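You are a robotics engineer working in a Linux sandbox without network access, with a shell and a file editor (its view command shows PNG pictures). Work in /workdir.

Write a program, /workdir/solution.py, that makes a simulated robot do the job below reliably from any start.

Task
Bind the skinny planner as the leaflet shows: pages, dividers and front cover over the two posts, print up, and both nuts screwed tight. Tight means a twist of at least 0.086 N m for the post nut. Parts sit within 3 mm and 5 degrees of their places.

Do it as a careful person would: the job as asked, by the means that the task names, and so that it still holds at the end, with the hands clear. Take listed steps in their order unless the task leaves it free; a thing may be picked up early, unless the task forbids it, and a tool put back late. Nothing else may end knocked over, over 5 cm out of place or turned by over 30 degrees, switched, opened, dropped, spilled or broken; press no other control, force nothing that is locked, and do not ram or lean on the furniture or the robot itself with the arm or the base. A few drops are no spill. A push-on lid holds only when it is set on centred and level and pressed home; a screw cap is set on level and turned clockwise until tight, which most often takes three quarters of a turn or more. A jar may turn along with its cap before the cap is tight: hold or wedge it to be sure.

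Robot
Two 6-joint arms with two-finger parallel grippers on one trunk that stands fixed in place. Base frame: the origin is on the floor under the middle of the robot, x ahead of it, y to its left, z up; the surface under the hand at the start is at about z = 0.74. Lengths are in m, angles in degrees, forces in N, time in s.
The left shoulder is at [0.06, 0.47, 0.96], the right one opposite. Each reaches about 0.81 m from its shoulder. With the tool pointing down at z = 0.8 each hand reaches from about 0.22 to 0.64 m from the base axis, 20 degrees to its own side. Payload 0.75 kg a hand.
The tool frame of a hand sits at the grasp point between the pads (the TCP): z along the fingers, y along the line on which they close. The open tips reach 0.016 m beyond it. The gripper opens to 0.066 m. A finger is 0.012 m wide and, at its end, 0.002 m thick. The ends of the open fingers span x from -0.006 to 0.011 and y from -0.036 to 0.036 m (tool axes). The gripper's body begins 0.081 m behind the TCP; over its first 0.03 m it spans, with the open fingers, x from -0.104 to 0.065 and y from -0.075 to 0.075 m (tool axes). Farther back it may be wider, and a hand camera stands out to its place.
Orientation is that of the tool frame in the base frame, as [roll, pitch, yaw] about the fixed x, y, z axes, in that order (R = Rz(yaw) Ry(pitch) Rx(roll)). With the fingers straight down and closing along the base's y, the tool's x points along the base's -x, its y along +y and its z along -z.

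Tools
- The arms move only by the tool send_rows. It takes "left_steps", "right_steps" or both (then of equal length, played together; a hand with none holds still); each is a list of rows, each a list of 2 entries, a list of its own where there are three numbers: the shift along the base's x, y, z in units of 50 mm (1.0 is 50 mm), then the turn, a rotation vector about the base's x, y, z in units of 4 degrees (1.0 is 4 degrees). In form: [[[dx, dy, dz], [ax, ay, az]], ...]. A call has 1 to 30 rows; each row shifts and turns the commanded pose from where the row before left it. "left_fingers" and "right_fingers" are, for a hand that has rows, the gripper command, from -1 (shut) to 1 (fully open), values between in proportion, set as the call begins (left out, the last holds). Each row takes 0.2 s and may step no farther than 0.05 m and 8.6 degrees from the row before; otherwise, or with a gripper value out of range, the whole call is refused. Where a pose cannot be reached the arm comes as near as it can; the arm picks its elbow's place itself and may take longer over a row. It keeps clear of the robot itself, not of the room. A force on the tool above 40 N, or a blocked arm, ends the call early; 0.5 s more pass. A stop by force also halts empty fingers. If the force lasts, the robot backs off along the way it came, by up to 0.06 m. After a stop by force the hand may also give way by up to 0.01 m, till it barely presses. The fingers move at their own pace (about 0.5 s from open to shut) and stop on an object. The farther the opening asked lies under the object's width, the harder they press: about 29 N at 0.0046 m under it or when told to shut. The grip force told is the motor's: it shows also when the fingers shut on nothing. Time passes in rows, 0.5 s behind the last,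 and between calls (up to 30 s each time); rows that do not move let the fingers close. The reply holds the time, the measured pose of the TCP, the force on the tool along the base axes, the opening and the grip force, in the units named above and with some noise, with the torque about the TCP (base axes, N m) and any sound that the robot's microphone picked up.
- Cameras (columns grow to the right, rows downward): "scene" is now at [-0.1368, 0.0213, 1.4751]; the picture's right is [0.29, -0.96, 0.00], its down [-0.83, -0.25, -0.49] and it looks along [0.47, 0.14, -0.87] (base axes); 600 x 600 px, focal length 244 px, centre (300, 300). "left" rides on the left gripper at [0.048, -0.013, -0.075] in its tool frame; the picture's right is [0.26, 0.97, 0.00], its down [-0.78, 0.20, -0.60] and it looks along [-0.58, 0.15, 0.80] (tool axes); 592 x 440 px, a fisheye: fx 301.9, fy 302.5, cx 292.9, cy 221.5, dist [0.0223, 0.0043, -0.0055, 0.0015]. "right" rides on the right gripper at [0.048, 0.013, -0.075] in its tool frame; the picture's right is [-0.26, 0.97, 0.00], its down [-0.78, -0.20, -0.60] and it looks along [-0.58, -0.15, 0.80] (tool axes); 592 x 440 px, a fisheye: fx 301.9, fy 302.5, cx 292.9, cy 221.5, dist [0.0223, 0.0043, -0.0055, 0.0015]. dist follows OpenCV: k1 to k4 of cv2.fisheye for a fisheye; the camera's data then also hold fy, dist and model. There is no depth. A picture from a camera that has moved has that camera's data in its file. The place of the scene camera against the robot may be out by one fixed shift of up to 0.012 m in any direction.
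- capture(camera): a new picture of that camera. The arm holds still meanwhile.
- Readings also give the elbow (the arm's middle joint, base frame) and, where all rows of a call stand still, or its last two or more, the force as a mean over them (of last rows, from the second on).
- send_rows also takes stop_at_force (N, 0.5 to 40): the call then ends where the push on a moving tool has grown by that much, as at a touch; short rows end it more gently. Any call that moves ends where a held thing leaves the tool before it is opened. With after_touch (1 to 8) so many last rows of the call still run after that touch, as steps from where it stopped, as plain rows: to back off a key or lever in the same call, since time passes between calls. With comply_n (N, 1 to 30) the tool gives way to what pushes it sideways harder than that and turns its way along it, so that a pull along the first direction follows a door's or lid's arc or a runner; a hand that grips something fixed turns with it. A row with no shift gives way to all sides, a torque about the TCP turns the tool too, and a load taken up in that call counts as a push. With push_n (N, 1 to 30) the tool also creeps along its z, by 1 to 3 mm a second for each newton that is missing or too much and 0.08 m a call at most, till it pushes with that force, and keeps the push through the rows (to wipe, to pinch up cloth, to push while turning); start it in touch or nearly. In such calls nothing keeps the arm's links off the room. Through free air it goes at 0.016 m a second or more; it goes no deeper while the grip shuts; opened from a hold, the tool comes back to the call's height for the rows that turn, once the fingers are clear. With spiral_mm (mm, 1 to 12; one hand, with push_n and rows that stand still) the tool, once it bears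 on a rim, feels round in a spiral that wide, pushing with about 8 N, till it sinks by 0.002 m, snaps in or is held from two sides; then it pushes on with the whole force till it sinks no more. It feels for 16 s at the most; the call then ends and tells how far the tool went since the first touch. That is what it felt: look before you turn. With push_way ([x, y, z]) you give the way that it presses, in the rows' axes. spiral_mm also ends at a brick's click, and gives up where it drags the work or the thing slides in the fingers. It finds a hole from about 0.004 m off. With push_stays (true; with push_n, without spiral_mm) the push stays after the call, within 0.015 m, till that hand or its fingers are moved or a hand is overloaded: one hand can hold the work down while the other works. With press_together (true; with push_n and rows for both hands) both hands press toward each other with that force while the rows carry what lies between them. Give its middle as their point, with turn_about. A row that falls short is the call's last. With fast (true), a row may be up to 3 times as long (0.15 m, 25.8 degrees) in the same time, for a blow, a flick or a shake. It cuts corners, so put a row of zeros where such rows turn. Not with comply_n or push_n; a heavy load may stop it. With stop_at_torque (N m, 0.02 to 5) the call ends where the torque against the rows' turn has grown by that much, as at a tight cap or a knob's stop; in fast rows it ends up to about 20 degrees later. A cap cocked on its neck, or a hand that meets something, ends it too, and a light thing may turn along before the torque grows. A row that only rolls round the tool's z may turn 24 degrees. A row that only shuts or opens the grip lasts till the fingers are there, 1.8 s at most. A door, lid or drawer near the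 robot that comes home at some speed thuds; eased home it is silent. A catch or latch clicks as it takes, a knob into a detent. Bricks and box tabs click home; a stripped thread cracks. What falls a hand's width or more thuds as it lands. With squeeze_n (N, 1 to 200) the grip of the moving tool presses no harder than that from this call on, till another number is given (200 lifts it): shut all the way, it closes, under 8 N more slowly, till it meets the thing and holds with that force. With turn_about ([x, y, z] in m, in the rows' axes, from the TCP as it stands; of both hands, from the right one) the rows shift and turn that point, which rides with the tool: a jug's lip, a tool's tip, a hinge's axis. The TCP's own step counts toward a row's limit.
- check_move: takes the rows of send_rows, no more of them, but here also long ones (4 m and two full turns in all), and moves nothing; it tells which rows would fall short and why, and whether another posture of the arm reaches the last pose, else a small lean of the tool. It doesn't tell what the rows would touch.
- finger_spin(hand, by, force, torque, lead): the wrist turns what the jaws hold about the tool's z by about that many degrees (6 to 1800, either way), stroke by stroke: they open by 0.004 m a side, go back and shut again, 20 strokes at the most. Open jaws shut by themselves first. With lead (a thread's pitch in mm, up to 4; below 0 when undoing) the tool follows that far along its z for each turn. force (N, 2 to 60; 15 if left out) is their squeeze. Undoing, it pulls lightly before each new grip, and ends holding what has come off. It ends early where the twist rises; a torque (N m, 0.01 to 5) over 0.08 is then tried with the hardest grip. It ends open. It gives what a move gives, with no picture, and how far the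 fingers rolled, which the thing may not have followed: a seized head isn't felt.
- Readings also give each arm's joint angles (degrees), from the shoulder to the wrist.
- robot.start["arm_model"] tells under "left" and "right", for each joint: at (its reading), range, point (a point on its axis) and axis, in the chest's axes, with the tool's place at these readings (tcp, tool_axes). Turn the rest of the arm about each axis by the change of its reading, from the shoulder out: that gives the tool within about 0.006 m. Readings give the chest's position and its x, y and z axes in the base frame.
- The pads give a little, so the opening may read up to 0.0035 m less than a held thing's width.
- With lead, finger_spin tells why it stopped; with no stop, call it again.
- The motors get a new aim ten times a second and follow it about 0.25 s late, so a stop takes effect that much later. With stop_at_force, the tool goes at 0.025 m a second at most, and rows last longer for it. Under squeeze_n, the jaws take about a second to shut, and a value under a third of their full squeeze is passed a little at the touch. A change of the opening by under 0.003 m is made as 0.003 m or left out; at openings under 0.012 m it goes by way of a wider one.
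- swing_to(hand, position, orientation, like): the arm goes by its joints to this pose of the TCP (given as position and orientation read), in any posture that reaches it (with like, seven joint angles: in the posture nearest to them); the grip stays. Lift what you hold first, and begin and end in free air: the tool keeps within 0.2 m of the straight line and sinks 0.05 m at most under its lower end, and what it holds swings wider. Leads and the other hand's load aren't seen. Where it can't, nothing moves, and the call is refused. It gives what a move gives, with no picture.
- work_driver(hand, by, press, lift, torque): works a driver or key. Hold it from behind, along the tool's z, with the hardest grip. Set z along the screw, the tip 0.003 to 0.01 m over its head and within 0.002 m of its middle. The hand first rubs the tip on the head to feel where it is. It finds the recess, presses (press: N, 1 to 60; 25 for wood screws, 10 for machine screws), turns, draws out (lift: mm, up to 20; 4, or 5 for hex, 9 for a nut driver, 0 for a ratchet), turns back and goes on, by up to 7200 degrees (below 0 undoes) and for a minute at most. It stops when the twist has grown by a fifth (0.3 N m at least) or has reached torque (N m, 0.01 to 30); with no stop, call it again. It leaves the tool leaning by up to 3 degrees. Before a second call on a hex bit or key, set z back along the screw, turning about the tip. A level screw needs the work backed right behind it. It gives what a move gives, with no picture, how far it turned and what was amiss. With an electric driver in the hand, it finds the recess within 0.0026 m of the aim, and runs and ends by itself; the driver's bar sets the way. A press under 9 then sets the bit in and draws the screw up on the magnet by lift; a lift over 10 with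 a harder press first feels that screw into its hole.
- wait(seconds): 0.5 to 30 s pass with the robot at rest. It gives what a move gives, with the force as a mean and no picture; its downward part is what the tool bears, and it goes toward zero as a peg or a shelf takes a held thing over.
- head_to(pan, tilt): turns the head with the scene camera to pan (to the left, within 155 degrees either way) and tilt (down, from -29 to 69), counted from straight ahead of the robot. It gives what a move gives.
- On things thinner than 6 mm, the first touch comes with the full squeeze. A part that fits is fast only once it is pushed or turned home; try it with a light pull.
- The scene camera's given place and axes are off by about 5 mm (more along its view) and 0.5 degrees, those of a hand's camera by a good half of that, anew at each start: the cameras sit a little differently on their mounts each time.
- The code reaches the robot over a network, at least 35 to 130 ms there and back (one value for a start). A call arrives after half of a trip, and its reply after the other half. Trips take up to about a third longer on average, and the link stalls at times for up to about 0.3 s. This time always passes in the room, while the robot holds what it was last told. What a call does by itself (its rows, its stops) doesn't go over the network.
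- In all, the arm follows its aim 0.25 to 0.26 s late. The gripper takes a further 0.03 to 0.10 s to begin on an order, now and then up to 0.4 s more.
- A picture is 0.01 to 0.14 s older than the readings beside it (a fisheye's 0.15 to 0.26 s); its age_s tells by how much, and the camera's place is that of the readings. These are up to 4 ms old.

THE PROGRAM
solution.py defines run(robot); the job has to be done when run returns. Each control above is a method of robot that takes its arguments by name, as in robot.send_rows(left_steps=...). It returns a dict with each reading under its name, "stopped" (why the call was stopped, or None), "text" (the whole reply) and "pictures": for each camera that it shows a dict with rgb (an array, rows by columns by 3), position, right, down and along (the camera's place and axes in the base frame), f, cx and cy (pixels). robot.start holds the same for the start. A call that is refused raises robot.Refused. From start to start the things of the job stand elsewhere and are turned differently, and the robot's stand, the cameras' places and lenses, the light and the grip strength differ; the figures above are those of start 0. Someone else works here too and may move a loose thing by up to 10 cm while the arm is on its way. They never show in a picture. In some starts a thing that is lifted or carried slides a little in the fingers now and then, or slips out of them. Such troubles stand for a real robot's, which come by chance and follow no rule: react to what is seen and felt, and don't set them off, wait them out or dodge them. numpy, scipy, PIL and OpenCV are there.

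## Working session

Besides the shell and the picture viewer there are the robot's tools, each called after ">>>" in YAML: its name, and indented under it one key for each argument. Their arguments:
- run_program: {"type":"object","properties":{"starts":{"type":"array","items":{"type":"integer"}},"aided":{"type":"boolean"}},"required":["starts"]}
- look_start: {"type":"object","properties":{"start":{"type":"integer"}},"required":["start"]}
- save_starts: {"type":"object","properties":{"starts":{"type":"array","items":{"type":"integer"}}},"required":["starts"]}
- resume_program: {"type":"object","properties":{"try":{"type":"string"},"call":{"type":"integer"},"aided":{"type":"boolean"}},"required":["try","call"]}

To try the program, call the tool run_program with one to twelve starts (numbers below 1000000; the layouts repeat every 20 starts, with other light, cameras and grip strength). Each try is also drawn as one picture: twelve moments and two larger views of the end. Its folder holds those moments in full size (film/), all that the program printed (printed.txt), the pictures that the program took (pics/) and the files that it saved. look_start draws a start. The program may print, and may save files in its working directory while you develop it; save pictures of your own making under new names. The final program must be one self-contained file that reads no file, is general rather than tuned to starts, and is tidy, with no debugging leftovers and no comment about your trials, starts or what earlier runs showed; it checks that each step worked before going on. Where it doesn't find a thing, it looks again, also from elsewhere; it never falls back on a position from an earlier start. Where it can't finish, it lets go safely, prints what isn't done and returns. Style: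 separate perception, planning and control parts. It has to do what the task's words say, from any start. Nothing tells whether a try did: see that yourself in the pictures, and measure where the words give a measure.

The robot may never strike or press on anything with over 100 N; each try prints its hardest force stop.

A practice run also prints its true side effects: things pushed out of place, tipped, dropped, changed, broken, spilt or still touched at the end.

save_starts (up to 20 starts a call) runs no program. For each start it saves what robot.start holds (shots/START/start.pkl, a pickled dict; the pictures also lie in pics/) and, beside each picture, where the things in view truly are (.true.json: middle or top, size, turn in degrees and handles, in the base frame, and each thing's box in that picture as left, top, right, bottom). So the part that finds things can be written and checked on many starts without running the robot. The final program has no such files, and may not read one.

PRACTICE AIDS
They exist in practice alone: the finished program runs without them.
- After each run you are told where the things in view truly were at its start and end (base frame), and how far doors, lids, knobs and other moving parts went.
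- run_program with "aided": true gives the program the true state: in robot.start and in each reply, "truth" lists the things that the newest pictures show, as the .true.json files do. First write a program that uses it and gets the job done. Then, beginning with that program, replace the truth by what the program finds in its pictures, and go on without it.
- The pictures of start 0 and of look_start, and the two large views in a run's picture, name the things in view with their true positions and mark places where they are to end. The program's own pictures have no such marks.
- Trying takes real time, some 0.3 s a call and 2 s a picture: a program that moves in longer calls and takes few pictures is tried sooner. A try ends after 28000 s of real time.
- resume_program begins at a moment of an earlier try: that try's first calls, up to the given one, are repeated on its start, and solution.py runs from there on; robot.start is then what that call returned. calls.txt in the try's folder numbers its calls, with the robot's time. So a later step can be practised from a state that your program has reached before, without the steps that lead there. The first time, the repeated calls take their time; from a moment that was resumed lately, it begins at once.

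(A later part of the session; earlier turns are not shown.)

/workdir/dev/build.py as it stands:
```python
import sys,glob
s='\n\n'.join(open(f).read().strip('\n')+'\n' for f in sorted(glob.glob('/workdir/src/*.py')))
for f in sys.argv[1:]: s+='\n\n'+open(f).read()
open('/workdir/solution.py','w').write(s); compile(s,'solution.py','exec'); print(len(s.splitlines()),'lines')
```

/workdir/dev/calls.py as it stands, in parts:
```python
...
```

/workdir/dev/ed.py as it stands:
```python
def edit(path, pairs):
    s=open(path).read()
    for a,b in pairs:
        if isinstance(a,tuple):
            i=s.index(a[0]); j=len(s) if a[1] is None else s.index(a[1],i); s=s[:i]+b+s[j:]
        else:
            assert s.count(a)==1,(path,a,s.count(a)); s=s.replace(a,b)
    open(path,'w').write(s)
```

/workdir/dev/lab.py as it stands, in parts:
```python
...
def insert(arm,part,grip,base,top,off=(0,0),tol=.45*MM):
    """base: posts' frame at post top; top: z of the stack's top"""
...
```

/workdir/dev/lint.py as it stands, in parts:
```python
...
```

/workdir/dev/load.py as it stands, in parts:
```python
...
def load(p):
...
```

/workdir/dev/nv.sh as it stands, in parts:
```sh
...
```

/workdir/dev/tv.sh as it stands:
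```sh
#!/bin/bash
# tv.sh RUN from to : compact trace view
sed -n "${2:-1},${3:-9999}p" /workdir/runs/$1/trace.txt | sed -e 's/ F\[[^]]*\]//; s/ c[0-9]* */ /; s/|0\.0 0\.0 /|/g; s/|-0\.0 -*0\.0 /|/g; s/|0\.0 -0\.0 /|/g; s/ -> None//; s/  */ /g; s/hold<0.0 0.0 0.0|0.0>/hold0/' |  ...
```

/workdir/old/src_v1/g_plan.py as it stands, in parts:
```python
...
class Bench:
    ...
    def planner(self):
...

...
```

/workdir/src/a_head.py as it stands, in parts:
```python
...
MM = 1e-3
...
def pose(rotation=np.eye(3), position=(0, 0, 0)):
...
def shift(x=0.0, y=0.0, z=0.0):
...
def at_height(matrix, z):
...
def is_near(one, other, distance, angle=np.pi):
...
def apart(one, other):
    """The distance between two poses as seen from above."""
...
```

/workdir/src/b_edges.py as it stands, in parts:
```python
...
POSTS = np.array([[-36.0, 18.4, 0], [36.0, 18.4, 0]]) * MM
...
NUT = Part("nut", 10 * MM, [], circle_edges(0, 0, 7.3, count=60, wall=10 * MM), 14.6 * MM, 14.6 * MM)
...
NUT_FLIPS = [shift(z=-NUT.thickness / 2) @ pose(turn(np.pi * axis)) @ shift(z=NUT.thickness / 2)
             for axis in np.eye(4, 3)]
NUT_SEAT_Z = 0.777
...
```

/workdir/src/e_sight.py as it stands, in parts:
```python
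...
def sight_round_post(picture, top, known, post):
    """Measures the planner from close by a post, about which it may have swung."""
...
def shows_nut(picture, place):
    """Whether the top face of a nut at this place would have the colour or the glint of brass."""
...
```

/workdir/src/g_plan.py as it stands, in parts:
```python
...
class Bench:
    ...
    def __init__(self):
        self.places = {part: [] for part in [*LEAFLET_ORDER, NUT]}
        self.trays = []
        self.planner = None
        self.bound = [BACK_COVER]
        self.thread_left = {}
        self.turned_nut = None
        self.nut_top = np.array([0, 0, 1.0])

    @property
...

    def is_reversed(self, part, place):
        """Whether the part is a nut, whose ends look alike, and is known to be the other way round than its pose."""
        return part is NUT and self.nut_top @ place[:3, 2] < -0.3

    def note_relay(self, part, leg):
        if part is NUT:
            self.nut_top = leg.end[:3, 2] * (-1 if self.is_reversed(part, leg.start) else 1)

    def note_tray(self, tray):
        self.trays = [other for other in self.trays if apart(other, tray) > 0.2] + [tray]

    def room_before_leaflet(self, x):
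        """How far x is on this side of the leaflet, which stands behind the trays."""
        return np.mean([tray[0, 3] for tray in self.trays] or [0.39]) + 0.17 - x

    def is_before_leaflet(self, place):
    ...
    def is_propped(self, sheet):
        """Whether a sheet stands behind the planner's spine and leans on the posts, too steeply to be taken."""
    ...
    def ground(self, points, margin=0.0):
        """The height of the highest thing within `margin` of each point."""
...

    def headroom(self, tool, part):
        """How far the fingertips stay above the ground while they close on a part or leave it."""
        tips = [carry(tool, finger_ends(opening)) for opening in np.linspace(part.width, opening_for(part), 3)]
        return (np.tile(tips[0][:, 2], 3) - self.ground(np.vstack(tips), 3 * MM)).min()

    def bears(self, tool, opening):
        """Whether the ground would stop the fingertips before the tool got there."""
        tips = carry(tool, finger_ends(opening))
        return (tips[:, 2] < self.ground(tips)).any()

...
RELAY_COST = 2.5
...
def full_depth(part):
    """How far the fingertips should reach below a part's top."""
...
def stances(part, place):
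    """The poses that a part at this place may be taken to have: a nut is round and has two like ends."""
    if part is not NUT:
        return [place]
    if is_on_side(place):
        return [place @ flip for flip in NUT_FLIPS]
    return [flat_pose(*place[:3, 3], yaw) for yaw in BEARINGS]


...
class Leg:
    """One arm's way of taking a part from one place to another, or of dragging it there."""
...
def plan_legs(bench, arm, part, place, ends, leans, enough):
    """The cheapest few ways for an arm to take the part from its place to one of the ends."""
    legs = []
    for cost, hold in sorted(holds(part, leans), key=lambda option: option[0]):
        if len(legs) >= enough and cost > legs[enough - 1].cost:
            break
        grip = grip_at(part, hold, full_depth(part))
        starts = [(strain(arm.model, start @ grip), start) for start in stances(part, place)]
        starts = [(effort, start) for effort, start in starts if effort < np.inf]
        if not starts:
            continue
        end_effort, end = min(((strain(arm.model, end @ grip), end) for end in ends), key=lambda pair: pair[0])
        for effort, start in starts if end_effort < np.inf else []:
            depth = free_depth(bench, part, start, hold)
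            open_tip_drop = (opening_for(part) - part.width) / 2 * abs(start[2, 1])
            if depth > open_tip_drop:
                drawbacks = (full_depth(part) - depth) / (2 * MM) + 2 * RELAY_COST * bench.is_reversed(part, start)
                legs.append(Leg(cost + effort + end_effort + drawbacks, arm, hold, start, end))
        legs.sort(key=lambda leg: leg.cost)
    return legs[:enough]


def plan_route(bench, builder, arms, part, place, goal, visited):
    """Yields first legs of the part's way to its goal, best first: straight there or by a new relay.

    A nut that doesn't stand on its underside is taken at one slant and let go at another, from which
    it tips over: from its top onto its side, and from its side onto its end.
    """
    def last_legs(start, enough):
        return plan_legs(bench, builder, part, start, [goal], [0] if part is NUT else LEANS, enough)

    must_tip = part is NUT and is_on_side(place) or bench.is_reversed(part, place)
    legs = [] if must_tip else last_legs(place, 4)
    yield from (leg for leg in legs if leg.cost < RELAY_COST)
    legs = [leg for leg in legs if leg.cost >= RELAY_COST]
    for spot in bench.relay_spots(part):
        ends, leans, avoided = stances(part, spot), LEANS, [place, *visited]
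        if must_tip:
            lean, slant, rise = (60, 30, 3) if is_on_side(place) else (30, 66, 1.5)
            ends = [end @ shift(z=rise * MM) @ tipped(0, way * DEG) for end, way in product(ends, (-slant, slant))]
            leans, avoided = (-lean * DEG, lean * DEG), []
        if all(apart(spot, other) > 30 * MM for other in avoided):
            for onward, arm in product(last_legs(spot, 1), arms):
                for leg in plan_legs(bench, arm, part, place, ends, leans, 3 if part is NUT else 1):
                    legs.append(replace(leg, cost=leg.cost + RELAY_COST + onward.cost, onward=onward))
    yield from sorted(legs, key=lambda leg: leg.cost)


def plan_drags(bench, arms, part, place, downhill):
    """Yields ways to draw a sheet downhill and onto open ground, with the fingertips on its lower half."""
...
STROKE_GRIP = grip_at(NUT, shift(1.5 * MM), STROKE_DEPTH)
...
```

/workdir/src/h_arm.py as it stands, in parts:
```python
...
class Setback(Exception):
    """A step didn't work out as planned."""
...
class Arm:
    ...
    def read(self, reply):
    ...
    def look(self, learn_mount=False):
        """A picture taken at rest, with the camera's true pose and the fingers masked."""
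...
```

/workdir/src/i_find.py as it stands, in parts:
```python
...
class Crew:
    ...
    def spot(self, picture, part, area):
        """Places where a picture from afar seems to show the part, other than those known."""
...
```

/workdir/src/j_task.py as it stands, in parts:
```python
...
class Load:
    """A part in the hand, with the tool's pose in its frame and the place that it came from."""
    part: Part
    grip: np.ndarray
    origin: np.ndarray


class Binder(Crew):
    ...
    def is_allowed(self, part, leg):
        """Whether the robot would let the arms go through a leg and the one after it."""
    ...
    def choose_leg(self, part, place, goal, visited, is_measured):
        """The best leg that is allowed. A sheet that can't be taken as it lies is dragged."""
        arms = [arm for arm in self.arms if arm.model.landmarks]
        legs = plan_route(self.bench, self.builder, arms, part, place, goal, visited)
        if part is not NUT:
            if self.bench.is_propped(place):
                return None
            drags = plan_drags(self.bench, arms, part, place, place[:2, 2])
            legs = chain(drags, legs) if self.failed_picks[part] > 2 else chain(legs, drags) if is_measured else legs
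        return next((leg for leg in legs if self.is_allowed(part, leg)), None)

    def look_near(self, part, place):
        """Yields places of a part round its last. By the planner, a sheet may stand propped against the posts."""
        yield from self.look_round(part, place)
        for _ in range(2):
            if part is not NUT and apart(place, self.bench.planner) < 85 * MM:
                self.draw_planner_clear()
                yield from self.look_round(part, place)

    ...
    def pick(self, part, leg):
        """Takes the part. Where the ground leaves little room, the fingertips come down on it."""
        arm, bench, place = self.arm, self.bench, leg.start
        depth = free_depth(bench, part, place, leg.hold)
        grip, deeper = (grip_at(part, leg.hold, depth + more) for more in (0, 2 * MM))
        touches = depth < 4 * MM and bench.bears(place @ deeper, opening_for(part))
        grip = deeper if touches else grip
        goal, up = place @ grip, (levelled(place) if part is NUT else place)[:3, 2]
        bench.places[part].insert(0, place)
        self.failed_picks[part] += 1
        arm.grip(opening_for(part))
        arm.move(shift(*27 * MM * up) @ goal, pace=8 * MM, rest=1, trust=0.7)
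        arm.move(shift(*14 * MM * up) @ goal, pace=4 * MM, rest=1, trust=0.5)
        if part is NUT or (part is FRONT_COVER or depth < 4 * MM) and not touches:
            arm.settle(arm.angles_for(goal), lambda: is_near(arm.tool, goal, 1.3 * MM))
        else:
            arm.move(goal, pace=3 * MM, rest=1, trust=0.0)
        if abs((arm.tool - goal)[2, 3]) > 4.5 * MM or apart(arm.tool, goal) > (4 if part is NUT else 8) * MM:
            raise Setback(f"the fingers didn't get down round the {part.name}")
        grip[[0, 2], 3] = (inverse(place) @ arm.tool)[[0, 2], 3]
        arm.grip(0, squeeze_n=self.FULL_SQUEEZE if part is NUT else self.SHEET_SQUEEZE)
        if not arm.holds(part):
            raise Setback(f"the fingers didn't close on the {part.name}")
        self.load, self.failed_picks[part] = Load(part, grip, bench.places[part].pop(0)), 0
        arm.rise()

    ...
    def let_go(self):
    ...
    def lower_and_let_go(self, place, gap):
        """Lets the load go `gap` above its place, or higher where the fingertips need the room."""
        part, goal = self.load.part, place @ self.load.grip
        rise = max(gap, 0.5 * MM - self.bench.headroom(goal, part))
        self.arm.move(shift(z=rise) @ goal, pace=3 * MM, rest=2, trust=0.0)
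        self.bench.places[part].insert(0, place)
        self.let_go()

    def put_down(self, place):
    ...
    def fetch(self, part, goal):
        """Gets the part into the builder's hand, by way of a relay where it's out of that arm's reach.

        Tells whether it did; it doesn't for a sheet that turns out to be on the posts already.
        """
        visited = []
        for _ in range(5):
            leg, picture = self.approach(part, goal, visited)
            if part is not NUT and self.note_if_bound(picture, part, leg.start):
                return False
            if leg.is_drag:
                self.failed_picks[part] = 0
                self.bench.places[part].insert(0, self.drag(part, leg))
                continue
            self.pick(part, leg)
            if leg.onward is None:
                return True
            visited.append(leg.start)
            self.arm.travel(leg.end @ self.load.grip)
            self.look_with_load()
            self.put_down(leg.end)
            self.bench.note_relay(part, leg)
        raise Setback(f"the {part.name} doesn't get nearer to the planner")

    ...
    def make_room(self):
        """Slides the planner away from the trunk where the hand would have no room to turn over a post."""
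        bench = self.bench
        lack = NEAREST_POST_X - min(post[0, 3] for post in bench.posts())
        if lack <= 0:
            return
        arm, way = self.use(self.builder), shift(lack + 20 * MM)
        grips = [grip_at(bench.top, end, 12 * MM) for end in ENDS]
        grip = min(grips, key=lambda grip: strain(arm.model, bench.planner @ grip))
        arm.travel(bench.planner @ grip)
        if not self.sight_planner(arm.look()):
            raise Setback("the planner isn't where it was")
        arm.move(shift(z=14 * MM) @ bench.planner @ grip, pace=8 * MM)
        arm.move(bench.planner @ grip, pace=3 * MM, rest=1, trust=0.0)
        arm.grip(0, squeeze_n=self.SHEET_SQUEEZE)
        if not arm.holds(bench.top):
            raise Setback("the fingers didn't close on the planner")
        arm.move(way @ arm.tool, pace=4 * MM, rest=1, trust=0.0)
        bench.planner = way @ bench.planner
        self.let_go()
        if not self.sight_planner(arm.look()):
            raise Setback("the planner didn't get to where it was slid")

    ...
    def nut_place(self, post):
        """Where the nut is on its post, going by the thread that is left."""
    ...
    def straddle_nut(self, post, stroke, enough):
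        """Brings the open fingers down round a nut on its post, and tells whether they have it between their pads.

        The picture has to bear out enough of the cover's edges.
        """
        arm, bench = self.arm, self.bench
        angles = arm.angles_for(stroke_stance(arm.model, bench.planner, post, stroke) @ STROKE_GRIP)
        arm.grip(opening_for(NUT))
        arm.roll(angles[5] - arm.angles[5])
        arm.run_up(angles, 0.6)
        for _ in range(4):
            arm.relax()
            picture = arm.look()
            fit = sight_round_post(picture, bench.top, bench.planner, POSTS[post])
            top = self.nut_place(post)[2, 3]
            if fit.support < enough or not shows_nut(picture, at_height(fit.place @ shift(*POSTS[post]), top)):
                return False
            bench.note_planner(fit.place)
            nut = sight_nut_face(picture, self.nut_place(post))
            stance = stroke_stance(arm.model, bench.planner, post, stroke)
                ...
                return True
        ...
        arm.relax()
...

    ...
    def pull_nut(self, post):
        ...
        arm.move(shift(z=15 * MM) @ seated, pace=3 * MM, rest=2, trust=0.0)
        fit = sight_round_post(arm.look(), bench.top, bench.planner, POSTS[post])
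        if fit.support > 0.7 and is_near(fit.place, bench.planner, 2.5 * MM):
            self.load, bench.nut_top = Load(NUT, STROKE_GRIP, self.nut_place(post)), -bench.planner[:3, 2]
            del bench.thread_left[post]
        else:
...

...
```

```bash
cd /workdir && grep -n "TRAY_BOXES\|TRAY_SLOTS" -A3 src/b_edges.py src/a_head.py src/c_fit.py src/d_find.py | head -30; dev/nv.sh 027_start568 220 | tail -32
```

```text
src/b_edges.py:131:TRAY_SLOTS = [shift(15 * MM, y * MM) for y in (-86, 0, 86)]
src/b_edges.py:132:TRAY_BOXES = ([(0, 0, 280, 260, TRAY_FLOOR_Z)]
src/b_edges.py-133-              + [(x, 0, 4, 260, TRAY_RIM_Z) for x in (-138, 138)]
src/b_edges.py-134-              + [(0, y, 280, 4, TRAY_RIM_Z) for y in (-128, 128)]
src/b_edges.py-135-              + [(x, 0, 9, 234, RAIL_Z) for x in (-25, 55)])
p127 = turn_nut 269/270 t0.060 p10 free left 1890 z786.6 w13.8 T0.07 -> z785.3 w13.8 F[0.1 -0.6 1.1] T0.08
p128 TRUE (seated t180)
p205 > pull_nut 0
p206 TRUE (282,284,791|-20,t180)
p207 = pull_nut g<1.5 0.0 10.0|0.0>
p207 the nut doesn't get tight.
p207 = lower_and_let_go <275.0 0.0 756.0|0.0> 0.001
p208 TRUE (266,-5,751|53,t180) (245,-4,751|176,t0)
p214 = pick nut right hold<1.3 0.0 -0.7|0.0 30.0 0.0> <259.4 -0.3 756.0|0.0>-><275.0 60.0 757.5|-0.0 -66.0 90.0> relay g<8.1 0.0 5.0|0.0 30.0 0.0>
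p215 TRUE (280,61,832|118,t114) (244,-5,751|176,t0)
p216 = lower_and_let_go <275.0 60.0 757.5|-0.0 -66.0 90.0> 0.001
p217 TRUE (282,59,754|93,t90) (244,-5,751|176,t0)
p224 = pick nut left hold<0.8 0.0 1.3|0.0 -60.0 0.0> <287.2 70.5 753.3|0.2 90.0 93.4>-><365.0 0.0 759.0|0.0 30.0 -60.0> relay g<-19.6 0.0 4.3|0.0 -60.0 0.0>
p225 TRUE (353,3,814|256,t32) (244,-5,751|176,t0)
p226 = lower_and_let_go <365.0 0.0 759.0|0.0 30.0 -60.0> 0.001
p227 TRUE (356,10,751|249,t0) (244,-5,751|176,t0)
p230 the fingers didn't get down round the nut.
p231 TRUE (357,11,751|248,t0) (245,-4,751|176,t0)
p232 the fingers didn't get down round the nut.
p233 TRUE (356,10,751|248,t0) (245,-4,751|176,t0)
p233 the fingers didn't get down round the nut.
p234 TRUE (357,11,751|248,t0) (245,-4,751|176,t0)
p234 the fingers didn't get down round the nut.
p235 TRUE (357,11,751|248,t0) (245,-3,751|175,t0)
p236 the fingers didn't get down round the nut.
p237 TRUE (357,11,751|248,t0) (245,-3,751|175,t0)
p238 the fingers didn't get down round the nut.
p239 TRUE (358,11,751|248,t0) (246,-3,751|175,t0)
p240 the fingers didn't get down round the nut.
p241 TRUE (358,11,751|247,t0) (246,-3,751|175,t0)
p241 the fingers didn't get down round the nut.
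p241 PRINT ABORTED by dev cap
```

```bash
cd /workdir && grep -n "spot_tray" runs/027_start568/trace.txt | sed 's/\[.*\] ->/->/' | cut -c1-160; n=$(grep -n "p229\|p230" runs/027_start568/trace.txt | head -1 | cut -d: -f1); dev/tv.sh 027_start568 $((n-3)) $((n+22)) 240; grep -o "tray[^)]*)" runs/027_start568/trace.txt | tail -3; ls runs/027_start568 | head -20
```

```text
36:  66.1 c55   p24    = spot_tray -> <338.1 497.5 750.0|0.0 0.0 1.2>  
56: 110.4 c85   p39    = spot_tray -> <328.3 -2.6 750.0|0.0 0.0 -3.4>  
260: 607.1 c397  p114   = spot_tray -> <329.5 -2.2 750.0|0.0 0.0 -3.4>  
510:1773.0 c1434 p211   = spot_tray -> <343.2 -5.2 750.0|0.0 0.0 -3.5>  
534:1856.8 c1478 p220   = spot_tray -> <342.8 -7.6 750.0|0.0 0.0 -3.3>  
1905.8 p228 TRUE postnut(356,10,751|249,t0) postnut(244,-5,751|176,t0)
1905.8 p228 = sight_nuts <365.0 0.0 759.0|-60.0> 0.11 -> [<362.4 16.4 754.7|-60.0>] 
1905.8 p228 = choose_leg nut <362.1 16.6 756.0|-60.0> <283.4 289.2 785.0|97.7> [<259.4 -0.3 756.0|0.0>, <287.2 70.5 753.3|0.2 90.0 93.4>] True -> leg 0.2 left hold<1.5 0.0 0.0|0.0> <362.1 16.6 756.0|-60.0>-><283.4 289.2 785.0|97.7> last 
1908.0 p229 TRUE postnut(356,10,751|249,t0) postnut(244,-5,751|176,t0)
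1908.0 p230 TRUE postnut(356,10,751|249,t0) postnut(244,-5,751|176,t0)
1908.0 p230 = sight_nuts <362.1 16.6 756.0|-60.0> 0.11 -> [<362.3 16.2 754.7|-60.0>] 
1918.3 p230 ! pick Setback the fingers didn't get down round the nut
1918.3 p230 ! fit_nut Setback the fingers didn't get down round the nut
1918.3 p230 PRINT Setback: the fingers didn't get down round the nut.
1922.4 p230 > fit_nut 0
1922.4 p230 > make_room 
1922.4 p230 > has_nut 0
1922.4 p230 = has_nut -> False 
1922.4 p230 = choose_leg nut <362.0 16.6 756.0|-60.0> <283.4 289.2 785.0|97.7> [] False -> leg 0.2 left hold<1.5 0.0 0.0|0.0> <362.0 16.6 756.0|-60.0>-><283.4 289.2 785.0|97.7> last 
1923.9 p231 TRUE postnut(357,11,751|248,t0) postnut(245,-4,751|176,t0)
1923.9 p232 TRUE postnut(357,11,751|248,t0) postnut(245,-4,751|176,t0)
1923.9 p232 = sight_nuts <362.0 16.6 756.0|-60.0> 0.11 -> [<363.3 16.7 754.2|-60.0>] 
1934.2 p232 ! pick Setback the fingers didn't get down round the nut
1934.2 p232 ! fit_nut Setback the fingers didn't get down round the nut
1934.2 p232 PRINT Setback: the fingers didn't get down round the nut.
1938.1 p232 > fit_nut 0
1938.1 p232 > make_room 
1938.1 p232 > has_nut 0
1938.1 p232 = has_nut -> False 
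1938.1 p232 = choose_leg nut <362.9 17.1 756.0|-60.0> <283.4 289.2 785.0|97.7> [] False -> leg 0.2 left hold<1.5 0.0 0.0|0.0> <362.9 17.1 756.0|-60.0>-><283.4 289.2 785.0|97.7> last 
1939.7 p233 TRUE postnut(356,10,751|248,t0) postnut(245,-4,751|176,t0)
tray(335,-10,749|-4,t0)
tray(333,-13,749|-4,t0)
tray(336,-12,749|-5,t0)
calls.txt
film
film.png
log.pkl
pics
printed.txt
solution.py
trace.txt
```

```bash
cd /workdir && grep -n "p230\|p232" runs/027_start568/trace.txt | cut -c1-40 | head -12; python dev/calls.py 027_start568 1512 1535 | cut -c1-170
```

```text
556:1908.0 c1512 p230   TRUE postnut(356
557:1908.0 c1512 p230   = sight_nuts <36
558:1918.3 c1517 p230   ! pick Setback t
559:1918.3 c1517 p230 ! fit_nut Setback 
560:1918.3 c1517 p230 PRINT Setback: the
561:1922.4 c1520 p230 > fit_nut 0
562:1922.4 c1520 p230   > make_room 
563:1922.4 c1520 p230   > has_nut 0
564:1922.4 c1520 p230   = has_nut  -> Fa
565:1922.4 c1521 p230   = choose_leg nut
567:1923.9 c1524 p232   TRUE postnut(357
568:1923.9 c1524 p232   = sight_nuts <36
1512 capture 
1513 t1910.1 l 3 cmd [0. 0. 0.] 0.0 pos [357.2  11.8 818.2] [-177.4, 0.0, 117.3] F [6.8, -11.1, -3.6] w50.6 
1514 t1911.4 l 4 cmd [ -8.3  -0.3 -38.7] -0.6 pos [356.4  11.  795.3] [-177.5, -0.2, 117.5] F [0.1, 0.5, 3.4] w50.6 
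1515 t1913.0 l 5 cmd [ -0.1  -0.5 -13.6] -0.5 pos [355.9   9.3 781.9] [-177.7, 0.2, 117.2] F [1.7, -1.6, 2.7] w50.6 
1516 t1915.6 l 10 cmd [ -1.3  -0.6 -14.2] 0.9 pos [362.2   9.5 776.2] [-178.0, 1.0, 117.8] F [6.8, -4.1, 12.5] w51.0 
1517 t1918.3 l 11 cmd [-3.6  0.6 -5.3] -0.2 pos [365.4  11.6 776.5] [-178.1, 1.1, 117.8] F [-1.8, 9.3, 14.6] w51.4 
1518 t1919.7 l 3 cmd [0. 0. 0.] 0.0 pos [360.1   8.1 776.7] [-177.9, 1.1, 117.7] F [5.2, -4.5, 15.8] w66.0 
1519 t1921.2 l 5 cmd [10.7 -8.5 79.1] -0.1 pos [357.3   7.5 820.7] [-177.5, 0.8, 117.5] F [1.1, -1.5, -5.5] w66.0 
1520 t1922.4 l 3 cmd [0. 0. 0.] 0.0 pos [357.3   7.  821.9] [-177.5, 1.0, 117.5] F [2.7, -2.1, -4.7] w66.0 
1521 check_move 
1522 t1923.9 l 4 cmd [ -2.6   9.1 -12.7] -1.0 pos [356.3  10.  820.9] [-177.7, 0.1, 116.5] F [5.1, -7.6, 0.1] w66.0 
1523 capture 
1524 capture 
1525 t1926.0 l 3 cmd [0. 0. 0.] 0.0 pos [356.   10.9 819.6] [-177.8, 0.0, 116.4] F [6.8, -8.9, -0.2] w51.0 
1526 t1927.5 l 5 cmd [  2.8   3.5 -35.9] 2.5 pos [356.8  10.5 793. ] [-177.4, 0.5, 118.1] F [1.3, -2.8, 3.2] w51.0 
1527 t1928.9 l 4 cmd [ 3.1 -5.1 -6.7] -1.9 pos [357.9  10.8 780.8] [-177.7, 0.3, 117.1] F [-6.6, 8.9, 2.7] w51.0 
1528 t1931.5 l 10 cmd [ -8.    2.2 -19. ] 1.0 pos [366.2  12.9 776.4] [-178.3, 0.9, 118.0] F [-0.3, 7.2, 11.5] w51.7 
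1529 t1934.2 l 11 cmd [-5.5 -1.1 -5.4] -0.3 pos [365.4  13.  776.3] [-178.3, 1.0, 118.0] F [-3.0, 10.6, 17.1] w51.8 
1530 t1935.4 l 3 cmd [0. 0. 0.] 0.0 pos [360.1   8.7 776.6] [-177.9, 0.8, 117.7] F [0.9, 2.7, 15.9] w66.0 
1531 t1937.0 l 5 cmd [11.7 -6.7 79. ] -0.1 pos [358.1   9.8 820.1] [-177.5, 0.5, 117.6] F [0.0, 1.5, -6.3] w65.8 
1532 t1938.1 l 3 cmd [0. 0. 0.] 0.0 pos [358.2   9.6 820.6] [-177.5, 0.5, 117.6] F [0.6, -0.3, -6.0] w65.8 
1533 check_move 
1534 t1939.7 l 4 cmd [-2.5  5.  -5.9] -1.0 pos [358.2  11.  823. ] [-178.0, 0.0, 116.8] F [7.0, -10.1, -1.6] w65.8 
1535 capture 
```

```bash
cd /workdir && grep -n "NUT_FLIPS =" src/*; n=$(grep -n "> pull_nut" runs/027_start572/trace.txt | head -1 | cut -d: -f1); dev/tv.sh 027_start572 $((n-2)) $((n+14)) 220; echo; n=$(grep -n "isn't between" runs/027_start550/trace.txt | head -1 | cut -d: -f1); dev/tv.sh 027_start550 $((n-26)) $((n+1)) 200
```

```text
src/b_edges.py:123:NUT_FLIPS = [shift(z=-NUT.thickness / 2) @ pose(turn(np.pi * axis)) @ shift(z=NUT.thickness / 2)
1319.2 p170 = sight_round_post front cover <384.1 193.0 767.0|-2.0> -> fit 0.98 <383.4 192.9 766.4|0.2 -0.2 -2.7> 
1319.2 p170 = face_nut nut in tool [ 1.4 0. 10.4] z 787.4 planner <383.4 192.9 767.0|-2.7>
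1319.2 p170 > pull_nut 0
1323.1 p171 TRUE tealtab(385,194,749|-3,t0) postnut(347,213,791|11,t180)
1323.1 p172 = sight_round_post front cover <383.4 192.9 767.0|-2.7> -> fit 0.88 <381.2 194.0 766.3|0.2 0.0 -2.8> 
1325.6 p172 = pull_nut toolT<351.6 209.0 793.5|-0.0 -0.1 -65.3> w13.8 
1325.6 p172 ! tighten Setback the nut doesn't get tight
1325.6 p172 ! fit_nut Setback the nut doesn't get tight
1325.6 p172 PRINT Setback: the nut doesn't get tight.
1329.9 p172 > fit_nut 0
1329.9 p172 > make_room 
1329.9 p172 > has_nut 0
1336.5 p173 TRUE postnut(353,210,774|-27,t90)
1336.5 p173 = sight_stack front cover <383.4 192.9 767.0|-2.7> -> fit 0.99 <381.2 193.9 766.6|0.0 -0.1 -2.7> 
1338.2 p174 = sight_stack front cover <381.2 193.8 767.0|-2.6> -> fit 0.98 <381.2 193.6 766.7|0.0 -0.1 -2.7> 
1339.9 p175 = sight_stack front cover <381.3 193.5 767.0|-2.7> -> fit 0.99 <381.3 193.7 766.8|-2.6> 
1341.6 p176 = sight_stack front cover <381.3 193.7 767.0|-2.6> -> fit 0.99 <381.3 193.4 766.9|0.1 -0.1 -2.7> 

 791.3 p108 = sight_nuts <324.3 0.9 750.0|-60.0> 0.11 -> [<325.0 -0.0 746.4|-60.0>] 
 805.1 p108 = pick nut leg 0.2 left hold<1.5 0.0 0.0|0.0> <324.2 0.9 750.0|-60.0>-><395.3 177.5 785.0|94.5> last toolT<323.3 -0.5 815.4|-0.4 0.7 -59.6> w13.8 gripT<0.7 0.0 8.3|0.0> 
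 805.1 p108 > set_nut 0
 811.3 p109 TRUE postnut(383,193,819|127,t180)
 811.3 p110 = sight_held nut <386.1 191.0 822.2|-1.0 0.8 94.0> -> fit 0.92 <385.7 191.9 822.6|-1.0 0.8 94.0> 
 811.3 p110 = look_with_load -> . toolT<385.9 191.8 830.5|-1.0 0.8 94.0> w13.8 gripT<-0.2 -0.4 7.9|0.0> 
 811.3 p110 = sight_stack front cover <370.9 145.2 767.0|-100.0> -> fit 0.95 <370.8 145.4 766.9|0.1 -0.0 -100.0> 
 811.3 p110 = sight_posts <370.8 145.3 775.0|-100.0> -> fit 1.00 <371.1 145.0 775.0|-100.0> 
 819.8 p110 = set_on left T<395.9 177.1 790.9|94.5> err [-1.8 0.5 -1.9 0.1 0.1 -0.2] 
 828.5 p110 = turn_nut 269/270 t0.060 p10 free left 1890 z787.1 w13.8 T0.10 -> z784.0 w13.8 F[-0.6 0.5 3.4] T0.08
 828.5 p110 > has_nut 0
 841.0 p111 TRUE backcove(365,150,757|263,t0) notepage(364,150,745|263,t0) tealtab(363,144,749|263,t0) weekpage(364,151,753|263,t0) orantab(365,145,757|263,t0) montpage(365,149,761|263,t0) strifron(36
 841.0 p112 = sight_stack front cover <370.8 145.3 767.0|-100.0> -> fit 0.98 <367.3 148.4 766.9|0.1 -0.1 -97.2> 
 841.0 p112 = has_nut -> True 
 841.0 p112 > run_down 0 <395.3 177.5 775.0|-100.0>
 848.1 p113 TRUE backcove(365,150,757|263,t0) postnut(388,184,772|217,t180)
 848.1 p114 TRUE backcove(365,150,757|263,t0) postnut(388,184,772|217,t180)
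 848.1 p114 = sight_round_post front cover <367.4 148.4 767.0|-97.2> -> fit 0.97 <367.3 148.3 767.0|0.2 -0.0 -97.2> 
 848.1 p114 > has_nut 0
 852.5 p115 TRUE backcove(365,150,757|263,t0) postnut(388,184,772|217,t180)
 852.5 p116 TRUE backcove(365,150,757|263,t0) postnut(388,184,772|217,t180)
 852.5 p116 = sight_stack front cover <367.4 148.4 767.0|-97.2> -> fit 0.99 <367.2 148.7 766.9|0.1 -0.1 -97.2> 
 852.5 p116 = has_nut -> True 
 858.7 p117 TRUE backcove(365,150,757|263,t0) postnut(388,184,772|217,t180)
 858.7 p118 TRUE backcove(365,150,757|263,t0) postnut(388,184,772|217,t180)
 858.7 p118 = sight_round_post front cover <367.2 148.7 767.0|-97.2> -> fit 0.95 <367.3 148.6 767.1|0.2 -0.1 -97.2> 
 858.7 p118 ! run_down Setback the nut isn't between the fingers
 858.7 p118 ! fit_nut Setback the nut isn't between the fingers
```

```bash
cd /workdir && sed -n 121,126p src/b_edges.py; for s in 542 550 556 564 568 579 572; do grep -A4 -B2 "> pull_nut" runs/027_start$s/trace.txt | grep "sight_round_post" | sed 's/  */ /g; s/.*front cover//' | cut -c1-140 | sed "s/^/$s/"; done
```

```text
NUT_BORE = circle_edges(0, 0, 2.75, polarity=-1)
NUT_FACE = np.vstack([circle_edges(0, 0, 7.2, count=40), circle_edges(0, 0, 2.75, -1, 20)])
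NUT_FLIPS = [shift(z=-NUT.thickness / 2) @ pose(turn(np.pi * axis)) @ shift(z=NUT.thickness / 2)
             for axis in np.eye(4, 3)]
NUT_SEAT_Z = 0.777
THREAD_ANGLE, THREAD_LENGTH = 6 * 360 * DEG, 4.2 * MM
542 <349.7 280.0 767.0|0.0 0.0 -148.1> -> fit 0.98 <349.8 280.0 766.9|-0.2 -0.0 -148.1> 
542 <349.8 280.0 767.0|0.0 0.0 -148.1> -> fit 0.22 <354.7 284.7 767.1|-0.0 0.0 -148.6> 
542 <380.0 285.2 767.0|0.0 0.0 -171.6> -> fit 0.96 <378.9 285.8 766.9|-0.1 -0.0 -171.7> 
542 <378.9 285.8 767.0|0.0 0.0 -171.7> -> fit 0.26 <380.9 287.3 767.1|-0.0 -0.0 -171.9> 
550 <327.7 223.9 767.0|0.0 0.0 -131.2> -> fit 0.98 <327.4 227.7 766.6|-0.2 0.1 -130.1> 
550 <327.4 227.7 767.0|0.0 0.0 -130.1> -> fit 0.98 <327.0 228.0 766.8|-0.0 0.0 -129.5> 
556 <429.8 228.7 767.0|0.0 0.0 72.5> -> fit 0.96 <430.3 228.6 766.9|-0.0 -0.2 72.5> 
556 <430.3 228.6 767.0|0.0 0.0 72.5> -> fit 0.43 <429.4 233.4 767.0|0.0 0.0 75.8> 
556 <414.2 261.9 767.0|0.0 0.0 14.7> -> fit 0.96 <415.5 261.2 766.7|-0.0 -0.1 14.6> 
556 <415.5 261.2 767.0|0.0 0.0 14.6> -> fit 0.47 <414.9 256.7 767.0|0.0 -0.0 14.4> 
564 <428.2 148.1 767.0|0.0 0.0 -44.3> -> fit 0.97 <428.4 148.1 766.7|0.1 -0.0 -44.3> 
564 <428.4 148.1 767.0|0.0 0.0 -44.3> -> fit 0.46 <429.4 147.5 767.0|-0.0 -0.0 -43.4> 
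564 <446.1 192.3 767.0|0.0 0.0 -99.7> -> fit 0.97 <445.8 192.7 766.7|-0.1 0.1 -99.7> 
564 <445.8 192.7 767.0|0.0 0.0 -99.7> -> fit 0.29 <444.3 195.5 767.1|-0.0 0.0 -100.0> 
568 <316.9 263.5 767.0|0.0 0.0 -9.7> -> fit 0.98 <315.1 264.1 767.5|-0.1 -0.1 -11.3> 
568 <315.1 264.1 767.0|0.0 0.0 -11.3> -> fit 0.83 <313.8 264.9 767.4|-0.1 0.0 -10.7> 
579 <337.9 124.5 767.0|0.0 0.0 20.6> -> fit 0.95 <337.8 124.3 767.3|-0.1 0.1 20.6> 
579 <337.8 124.3 767.0|0.0 0.0 20.6> -> fit 0.39 <337.0 121.0 767.1|-0.0 0.0 21.1> 
579 <374.9 207.2 767.0|0.0 0.0 -113.4> -> fit 0.97 <375.3 207.2 766.8|-0.0 0.0 -113.5> 
579 <375.3 207.2 767.0|0.0 0.0 -113.5> -> fit 0.29 <376.1 212.5 767.1|-0.1 -0.0 -113.4> 
572 <384.1 193.0 767.0|0.0 0.0 -2.0> -> fit 0.98 <383.4 192.9 766.4|0.2 -0.2 -2.7> 
572 <383.4 192.9 767.0|0.0 0.0 -2.7> -> fit 0.88 <381.2 194.0 766.3|0.2 0.0 -2.8> 
```

```bash
cd /workdir && for r in 022 023 026; do echo == $r; grep -h "PRINT" runs/${r}_*/trace.txt | sed 's/.*PRINT //; s/row [0-9]*/row N/; s/\(note pages\|week pages\|month pages\|teal divider\|orange divider\|front cover\)/SHEET/; s/; the commanded.*//' | sort | uniq -c | sort -rn | cut -c1-150; done
```

```text
== 022
     20 Setback: the nut isn't between the fingers.
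     15 Setback: the nut can't be found or reached.
      7 The planner is bound and both nuts are tight.
      4 Setback: the left arm fell short (stopped in row N (left hand): the held thing left the tool
      3 Setback: the fingers didn't close on the nut on its post.
      3 Setback: the SHEET sits askew between the fingers.
      3 ABORTED by dev cap
      2 Setback: the nut isn't in the fingers as it was taken.
      2 Setback: the fingers didn't close on the SHEET.
      1 Setback: the planner isn't where it was.
      1 Setback: the left arm fell short (stopped in row N (left hand): the force on the tool passed its limit at 56 N (the readings are from after th
      1 Setback: the fingers didn't get down round the nut.
      1 Setback: the fingers didn't get down round the SHEET.
      1 Setback: the SHEET didn't go onto the posts.
      1 Not done: nut 2 not tight.
      1 Not done: nut 1 not tight, nut 2 not tight.
== 023
     11 The planner is bound and both nuts are tight.
      7 Setback: the fingers didn't get down round the SHEET.
      3 Setback: the left arm fell short (stopped in row N (left hand): the held thing left the tool
      3 Setback: the SHEET can't be found or reached.
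      1 Setback: the left arm can't reach [0.5 0.2 0.8].
      1 ABORTED by dev cap
== 026
     23 Setback: dev drop.
     11 Setback: the nut isn't between the fingers.
      9 The planner is bound and both nuts are tight.
      6 Setback: the SHEET didn't go onto the posts.
      5 Setback: the nut doesn't get tight.
      5 Setback: the SHEET can't be found or reached.
      3 Setback: the left arm fell short (stopped in row N (left hand): the held thing left the tool
      2 Setback: the nut can't be found or reached.
      2 Setback: the fingers didn't close on the SHEET.
      2 ABORTED by dev cap
      1 Setback: the nut didn't stay on its post.
      1 Setback: the nut didn't go onto its post.
      1 Setback: the left arm fell short (stopped in row N (left hand): the force on the tool passed its limit at 52 N (the readings are from after th
      1 Setback: the left arm fell short (stopped in row N (left hand): the force on the tool passed its limit at 46 N (the readings are from after th
      1 Setback: the left arm fell short (stopped in row N (left hand): the force on the tool passed its limit at 45 N (the readings are from after th
      1 Setback: the left arm fell short (stopped in row N (left hand): the force on the tool passed its limit at 43 N (the readings are from after th
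      1 Setback: the fingers didn't get down round the SHEET.
      1 Setback: the fingers didn't close on the nut.
      1 Setback: the back cover can't be found.
      1 Not done: the SHEET not bound, the teal divider not bound, the week pages not bound, the orange divider not bound, the month pages not bound, 
```

```bash
cd /workdir && cp -r src old/src_027 && head -20 src/a_head.py && python - <<'E'
exec(open('dev/ed.py').read())
edit('src/g_plan.py',[
("        self.nut_top = np.array([0, 0, 1.0])\n","        self.last_nut = np.eye(4)\n"),
(("    def is_reversed(self, part, place):","    def note_tray"),'''    def note_release(self, part, place, is_reversed):
        self.places[part].insert(0, place)
        if part is NUT:
            self.last_nut = place @ NUT_FLIPS[0] if is_reversed else place

    def is_reversed(self, part, place):
        """Whether the part is a nut, whose ends look alike, and is known to be the other way round than its pose."""
        return part is NUT and apart(place, self.last_nut) < 35 * MM and self.last_nut[:3, 2] @ place[:3, 2] < -0.3

'''),
("    def headroom(self, tool, part):","    def headroom(self, tool, part, margin=3 * MM):"),
("self.ground(np.vstack(tips), 3 * MM)).min()","self.ground(np.vstack(tips), margin)).min()"),
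("    def bears(self, tool, opening):",'''    def is_roomy(self, spot):
        """Whether a nut could roll a little from there and still be taken from any side."""
        return self.ground(spot[None, :3, 3], 36 * MM)[0] < spot[2, 3] - NUT.thickness + 1 * MM

    def bears(self, tool, opening):'''),
("""                drawbacks = (full_depth(part) - depth) / (2 * MM) + 2 * RELAY_COST * bench.is_reversed(part, start)
                legs.append(Leg(cost + effort + end_effort + drawbacks, arm, hold, start, end))
""","""                is_cramped = part is NUT and bench.headroom(start @ grip, part, 14 * MM) < 0
                drawbacks = (full_depth(part) - depth) / (2 * MM) + is_cramped + 5 * bench.is_reversed(part, start)
                legs.append(Leg(cost + effort + end_effort + drawbacks, arm, hold, start, end))
"""),
("""            for onward, arm in product(last_legs(spot, 1), arms):
                for leg in plan_legs(bench, arm, part, place, ends, leans, 3 if part is NUT else 1):
                    legs.append(replace(leg, cost=leg.cost + RELAY_COST + onward.cost, onward=onward))
""","""            detour = RELAY_COST * (2 if must_tip and not bench.is_roomy(spot) else 1)
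            for onward, arm in product(last_legs(spot, 1), arms):
                for leg in plan_legs(bench, arm, part, place, ends, leans, 3 if part is NUT else 1):
                    legs.append(replace(leg, cost=leg.cost + detour + onward.cost, onward=onward))
"""),
])
edit('src/j_task.py',[
("""    origin: np.ndarray
""","""    origin: np.ndarray
    is_reversed: bool
"""),
('''        """The best leg that is allowed. A sheet that can't be taken as it lies is dragged."""
''','''        """The best leg that is allowed. A nut that wasn't got is taken another way; such a sheet is dragged."""
'''),
(("        if part is not NUT:\n            if self.bench.is_propped(place):","    def look_near"),'''        if part is NUT:
            legs = list(islice((leg for leg in legs if self.is_allowed(part, leg)), self.failed_picks[part] + 1))
            return legs[self.failed_picks[part] % len(legs)] if legs else None
        if self.bench.is_propped(place):
            return None
        drags = plan_drags(self.bench, arms, part, place, place[:2, 2])
        legs = chain(drags, legs) if self.failed_picks[part] > 2 else chain(legs, drags) if is_measured else legs
        return next((leg for leg in legs if self.is_allowed(part, leg)), None)

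'''),
("""        self.load, self.failed_picks[part] = Load(part, grip, bench.places[part].pop(0)), 0
""","""        self.load = Load(part, grip, bench.places[part].pop(0), bench.is_reversed(part, place))
        self.failed_picks[part] = 0
"""),
("""        self.bench.places[part].insert(0, place)
        self.let_go()
""","""        self.bench.note_release(part, place, self.load.is_reversed)
        self.let_go()
"""),
("            self.bench.note_relay(part, leg)\n",""),
("""            raise Setback("the planner isn't where it was")
        del self.bench.thread_left[post]
""","""            raise Setback("the planner isn't where it was")
        self.lost_at[NUT] = self.nut_place(post)
        del self.bench.thread_left[post]
"""),
("""            top = self.nut_place(post)[2, 3]
            if fit.support < enough or not shows_nut(picture, at_height(fit.place @ shift(*POSTS[post]), top)):
""","""            tops = [at_height(fit.place @ shift(*POSTS[post]), z) for z in (self.nut_place(post)[2, 3], NUT_SEAT_Z)]
            if fit.support < enough or not any(shows_nut(picture, top) for top in tops):
"""),
("""        fit = sight_round_post(arm.look(), bench.top, bench.planner, POSTS[post])
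        if fit.support > 0.7 and is_near(fit.place, bench.planner, 2.5 * MM):
            self.load, bench.nut_top = Load(NUT, STROKE_GRIP, self.nut_place(post)), -bench.planner[:3, 2]
""","""        if sight_round_post(arm.look(), bench.top, bench.planner, POSTS[post]).support > 0.7:
            self.load = Load(NUT, STROKE_GRIP, self.nut_place(post), is_reversed=True)
"""),
])
E
grep -n "^from itertools" src/a_head.py; grep -n "Load(" dev/*.py | head; grep -n "nut_top" -r src dev/trace.py
```

```text
"""Binds the skinny planner: six sheets over the two posts of the back cover, then two nuts.

Lengths are in metres and angles in radians unless a name or comment says otherwise.
A pose is a 4 x 4 matrix. A sheet's frame lies in the middle of its printed face, with x
towards its heading, y towards its holes and z out of the print.
"""
from collections import Counter
from copy import copy
from dataclasses import dataclass, field, replace
from functools import cached_property
from itertools import chain, product

import cv2
import numpy as np
from scipy.optimize import linprog
from scipy.spatial.transform import Rotation

MM = 1e-3
DEG = np.pi / 180

11:from itertools import chain, product
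```

```bash
cd /workdir && sed -i 's/^from itertools import chain, product/from itertools import chain, islice, product/' src/a_head.py && python dev/build.py && python dev/lint.py; cat dev/t_plan.py | head -50; cat dev/trace.py
```

```text
2267 lines
undefined []
unused ['run']
attrs? []
long []
exec(open('/workdir/dev/load.py').read())
import time
class A:
    def __init__(s,st,h):
        s.hand=h; chest=pose(nearest_rotation(np.array(st["chest axes"]).T), st["chest position"]); s.chain=Chain(st['arm_model'][h],chest); s.model=ArmModel(s.chain,np.eye(4))
for s in map(int,sys.argv[1:]):
    st=start(s); T=all_truth(s); L,R=A(st,'left'),A(st,'right'); b=Bench()
    for p in LEAFLET_ORDER: b.places[p]=[true_place(T,p)]
    b.planner=true_place(T,BACK_COVER)
    b.trays=[at_height(b.places[p][0]@inverse(TRAY_SLOTS[1]),.75) for p in (LEAFLET_ORDER[0],LEAFLET_ORDER[5])]
    b.places[NUT]=sorted([flat_pose(*t['centre'][:2],.756,0) for t in T if 'nut' in t['name']],key=lambda p:-p[1,3])
    o='%2d'%s; t=time.time()
    for k,p in enumerate(LEAFLET_ORDER+[NUT,NUT]):
        P=b.places[p].pop(0); goal=at_height(b.planner,POST_TOP_Z+p.thickness) if p is not NUT else nut_goal(L.model,b.posts()[k-6])
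        o+=' |'
        for _ in range(3):
            leg=next(plan_route(b,L,[L,R],p,P,goal,[]),None)
            if leg is None: o+=' NONE'; break
            lean=np.degrees(np.arctan2(leg.hold[0,2],leg.hold[2,2]))
            o+=' %s%.1f'%(leg.arm.hand[0],leg.cost)+('/%d'%round(lean) if abs(lean)>1 else '')+('F' if leg.hold[1,1]<0 else '')+('s' if abs(leg.hold[0,3])>.01 else '')
            if leg.onward is None: break
            P=leg.end; l=inverse(min(b.trays,key=lambda t:apart(t,P)))@P; o+='@%d,%d,%d'%(round(l[0,3]*1e3),round(l[1,3]*1e3),round(yaw_of(l)/DEG) if p is not NUT else 0)
        if p is not NUT: b.bind(p,goal)
    print(o,'%.0fs'%(time.time()-t),flush=True)
import pickle as _pickle, time as _time, traceback as _tb
cv2.setNumThreads(1)
np.set_printoptions(precision=1,suppress=True,linewidth=220)
class _Abort(BaseException): pass
_CAP_T,_CAP_S=2800,12
_S={'setbacks':0,'t':0.,'pic':0,'depth':0,'call':0,'truth':[]}
_out=None
def _log(*a):
    _out.write('%6.1f c%-4d p%-3d '%(_S['t'],_S['call'],_S['pic'])+'  '*_S['depth']+' '.join(str(x) for x in a)+'\n'); _out.flush()
def _sh(x):
    if isinstance(x,np.ndarray) and x.shape==(4,4):
        if x[2,2]<0: return 'T'+_sh(x@DOWN)
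        return '<%.1f %.1f %.1f|%.1f %.1f %.1f>'%(*(x[:3,3]*1e3),*Rotation.from_matrix(x[:3,:3]).as_euler('xyz',degrees=True))
    if isinstance(x,Part): return x.name
    if isinstance(x,Arm): return x.hand
    if isinstance(x,Fit): return 'fit %.2f %s'%(x.support,_sh(x.place))
    if isinstance(x,Leg): return 'leg %.1f %s hold%s %s->%s %s'%(x.cost,x.arm.hand,_sh(x.hold),_sh(x.start),_sh(x.end),'DRAG' if x.is_drag else 'last' if x.onward is None else 'relay')
    if isinstance(x,Stroke): return '.'
    if isinstance(x,(list,tuple)) and len(x)>6: return '[%d]'%len(x)
    if isinstance(x,(list,tuple)): return '['+', '.join(_sh(y) for y in x)+']'
    if isinstance(x,(float,np.floating)): return '%.4g'%x
    if isinstance(x,(Picture,Binder,np.ndarray,Landmark)) or callable(x): return '.'
    return str(x)
def _wrap(owner,name,enter=False,extra=None,quiet=False):
    f=owner[name] if isinstance(owner,dict) else getattr(owner,name)
    def g(*a,**k):
        args=' '.join(s for s in map(_sh,a) if s!='.')
        if enter: _log('>',name,args)
        _S['depth']+=enter; t=_time.process_time()
        try: r=f(*a,**k)
        except Exception as e: _S['depth']-=enter; _log('!',name,type(e).__name__,e); raise
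        _S['depth']-=enter; t=_time.process_time()-t
        if quiet and not r: return r
        if not enter or r is not None or extra: _log('=',name,'' if enter else args,'->',_sh(r),extra(*a) if extra else '','(%.0fs cpu)'%t if t>2 and not enter else '')
        return r
    if isinstance(owner,dict): owner[name]=g
    else: setattr(owner,name,g)
def _st(b,*a):
    A=b.arm; r=A.reply
    return 'tool%s w%.1f F%s'%(_sh(A.tool),A.opening*1e3,r[A.hand+'_wrist_force'])+(' grip'+_sh(b.load.grip) if b.load else '')
for _n in ('sight_sheet','sight_held','sight_posts','sight_nuts','spot_sheets','spot_nuts','spot_tray','sight_stack'): _wrap(globals(),_n)
for _n in ('bind_sheet','fit_nut','survey','find','thread_sheet','set_nut','has_nut','run_down','tighten','make_room','put_down','press_home','overview'): _wrap(Binder,_n,True)
_wrap(Binder,'calibrate',True,lambda b,p:'err %s mount %s miss %.2f'%(b.arm.model.errors[:12]/DEG,b.arm.model.errors[12:15]*1e3,b.arm.model.worst_miss(b.arm.model.landmarks[-1])*1e3))
for _n in ('pick','drag','look_with_load','lower_and_let_go'): _wrap(Binder,_n,False,_st)
for _n in ('choose_leg',): _wrap(Binder,_n)
_wrap(Binder,'note_if_bound',quiet=True)
_fn=Binder.face_nut
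def _face_nut(b,post,stroke):
    _S['all']=True
    try: _fn(b,post,stroke)
    finally: _S['all']=False
    _log('= face_nut nut in tool',(inverse(b.arm.tool)@b.nut_place(post))[:3,3]*1e3,'z %.1f'%(b.arm.tool[2,3]*1e3),'planner',_sh(b.bench.planner))
Binder.face_nut=_face_nut
_tn=Binder.turn_nut
def _turn_nut(b,post,stroke,*a):
    A=b.arm; send=A.send; left=b.bench.thread_left[post]; o=[]
    def spy(aims,**k):
        if 'stop_at_torque' in k: o.append('z%.1f w%.1f F%s T%.2f'%(A.tool[2,3]*1e3,A.opening*1e3,A.reply[A.hand+'_wrist_force'],A.reply[A.hand+'_wrist_torque'][2]))
        r=send(aims,**k)
        if 'stop_at_torque' in k: o.append('-> z%.1f w%.1f F%s T%.2f'%(A.tool[2,3]*1e3,A.opening*1e3,A.reply[A.hand+'_wrist_force'],A.reply[A.hand+'_wrist_torque'][2]))
        return r
    A.send=spy; r='ERR'
    try: r=_tn(b,post,stroke,*a); return r
    finally:
        del A.send
        _log('= turn_nut %d/%d t%.3f p%d %s left %d'%((left-b.bench.thread_left[post])/DEG,stroke.angle/DEG+.01,stroke.torque,stroke.press,{True:'STOP',False:'free'}.get(r,r),b.bench.thread_left[post]/DEG),' '.join(o).replace(', ',' '))
Binder.turn_nut=_turn_nut
_wrap(globals(),'sight_round_post')
_wrap(Arm,'wiggle',False,lambda A:'z%.1f'%(A.tool[2,3]*1e3))
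_wrap(Arm,'set_on',False,lambda A,goal,p:'err %s'%(difference(A.tool,goal)*[1e3,1e3,1e3,57,57,57]))
_print=print
def print(*a):
    if a and str(a[0]).startswith('Setback'): _S['setbacks']+=1
    _log('PRINT',*a); _print(*a)
def _truth(T):
    out=[]
    for t in T:
        n=t['name']
        if not any(w in n for w in ('cover','block','divider','nut','tray','leaflet')): continue
        same=[u for u in _S['truth'] if u['name']==n]
        u=min(same,key=lambda u:np.linalg.norm(np.subtract(u['centre'],t['centre']))) if same else None
        d=np.linalg.norm(np.subtract(u['centre'],t['centre'])) if u else 9
        if u is None or (n=='post nut' and len(same)<2 and d>.1): _S['truth'].append(dict(t)); new=True
        else:
            new=d>.0025 or abs((u['yaw']-t['yaw']+180)%360-180)>2 or abs(u['tilt']-t['tilt'])>2 or (_S.get('all') and (n=='back cover' or (n=='post nut' and t['centre'][2]>.765)))
            if new: u.update(t)
        if new: out.append('%s(%d,%d,%d|%d,t%d)'%(''.join(w[:4] for w in n.split()[:2]),*np.round(np.array(t['centre'])*1e3),t['yaw']+90,t['tilt']))
    if out: _log('TRUE',' '.join(out))
class Recorder:
    def __init__(s,robot):
        s._r=robot; s.start=robot.start; s.Refused=robot.Refused; s._f=open('log.pkl','wb'); s._put('start',{},robot.start)
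    def _put(s,name,k,r):
        if isinstance(r,dict) and name!='start' and r.get('pictures'):
            r=dict(r,pictures={c:{k_:v for k_,v in p.items() if k_!='rgb'} for c,p in r['pictures'].items()})
        _pickle.dump((name,k,r),s._f); s._f.flush()
    def __getattr__(s,name):
        def call(**k):
            _S['call']+=1
            if _S['t']>_CAP_T or _S['setbacks']>_CAP_S: raise _Abort('cap')
            try: r=getattr(s._r,name)(**k)
            except s.Refused as e: s._put(name,k,'Refused '+str(e)); _log('REFUSED',name,e); raise
            s._put(name,k,r); _S['t']=r.get('time',_S['t']); _S['pic']+=name=='capture'
            if name=='capture': _truth(r.get('truth',[]))
            odd=[l for l in r['text'].split('\n') if not l.startswith(('left','right','chest','head','time','truth','taken','every row','stops so far'))]
            if odd and 'torque grew' not in odd[0]: _log('NOTE',name,' / '.join(odd)[:260])
            return r
        return call
_run=run
def run(robot):
    global _out
    _out=open('trace.txt','w')
    try: _run(Recorder(robot))
    except _Abort: _log('ABORTED by dev cap'); print('ABORTED by dev cap')
    except Exception: _log(_tb.format_exc()); raise
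    _log('end cpu %.0f'%_time.process_time())
```

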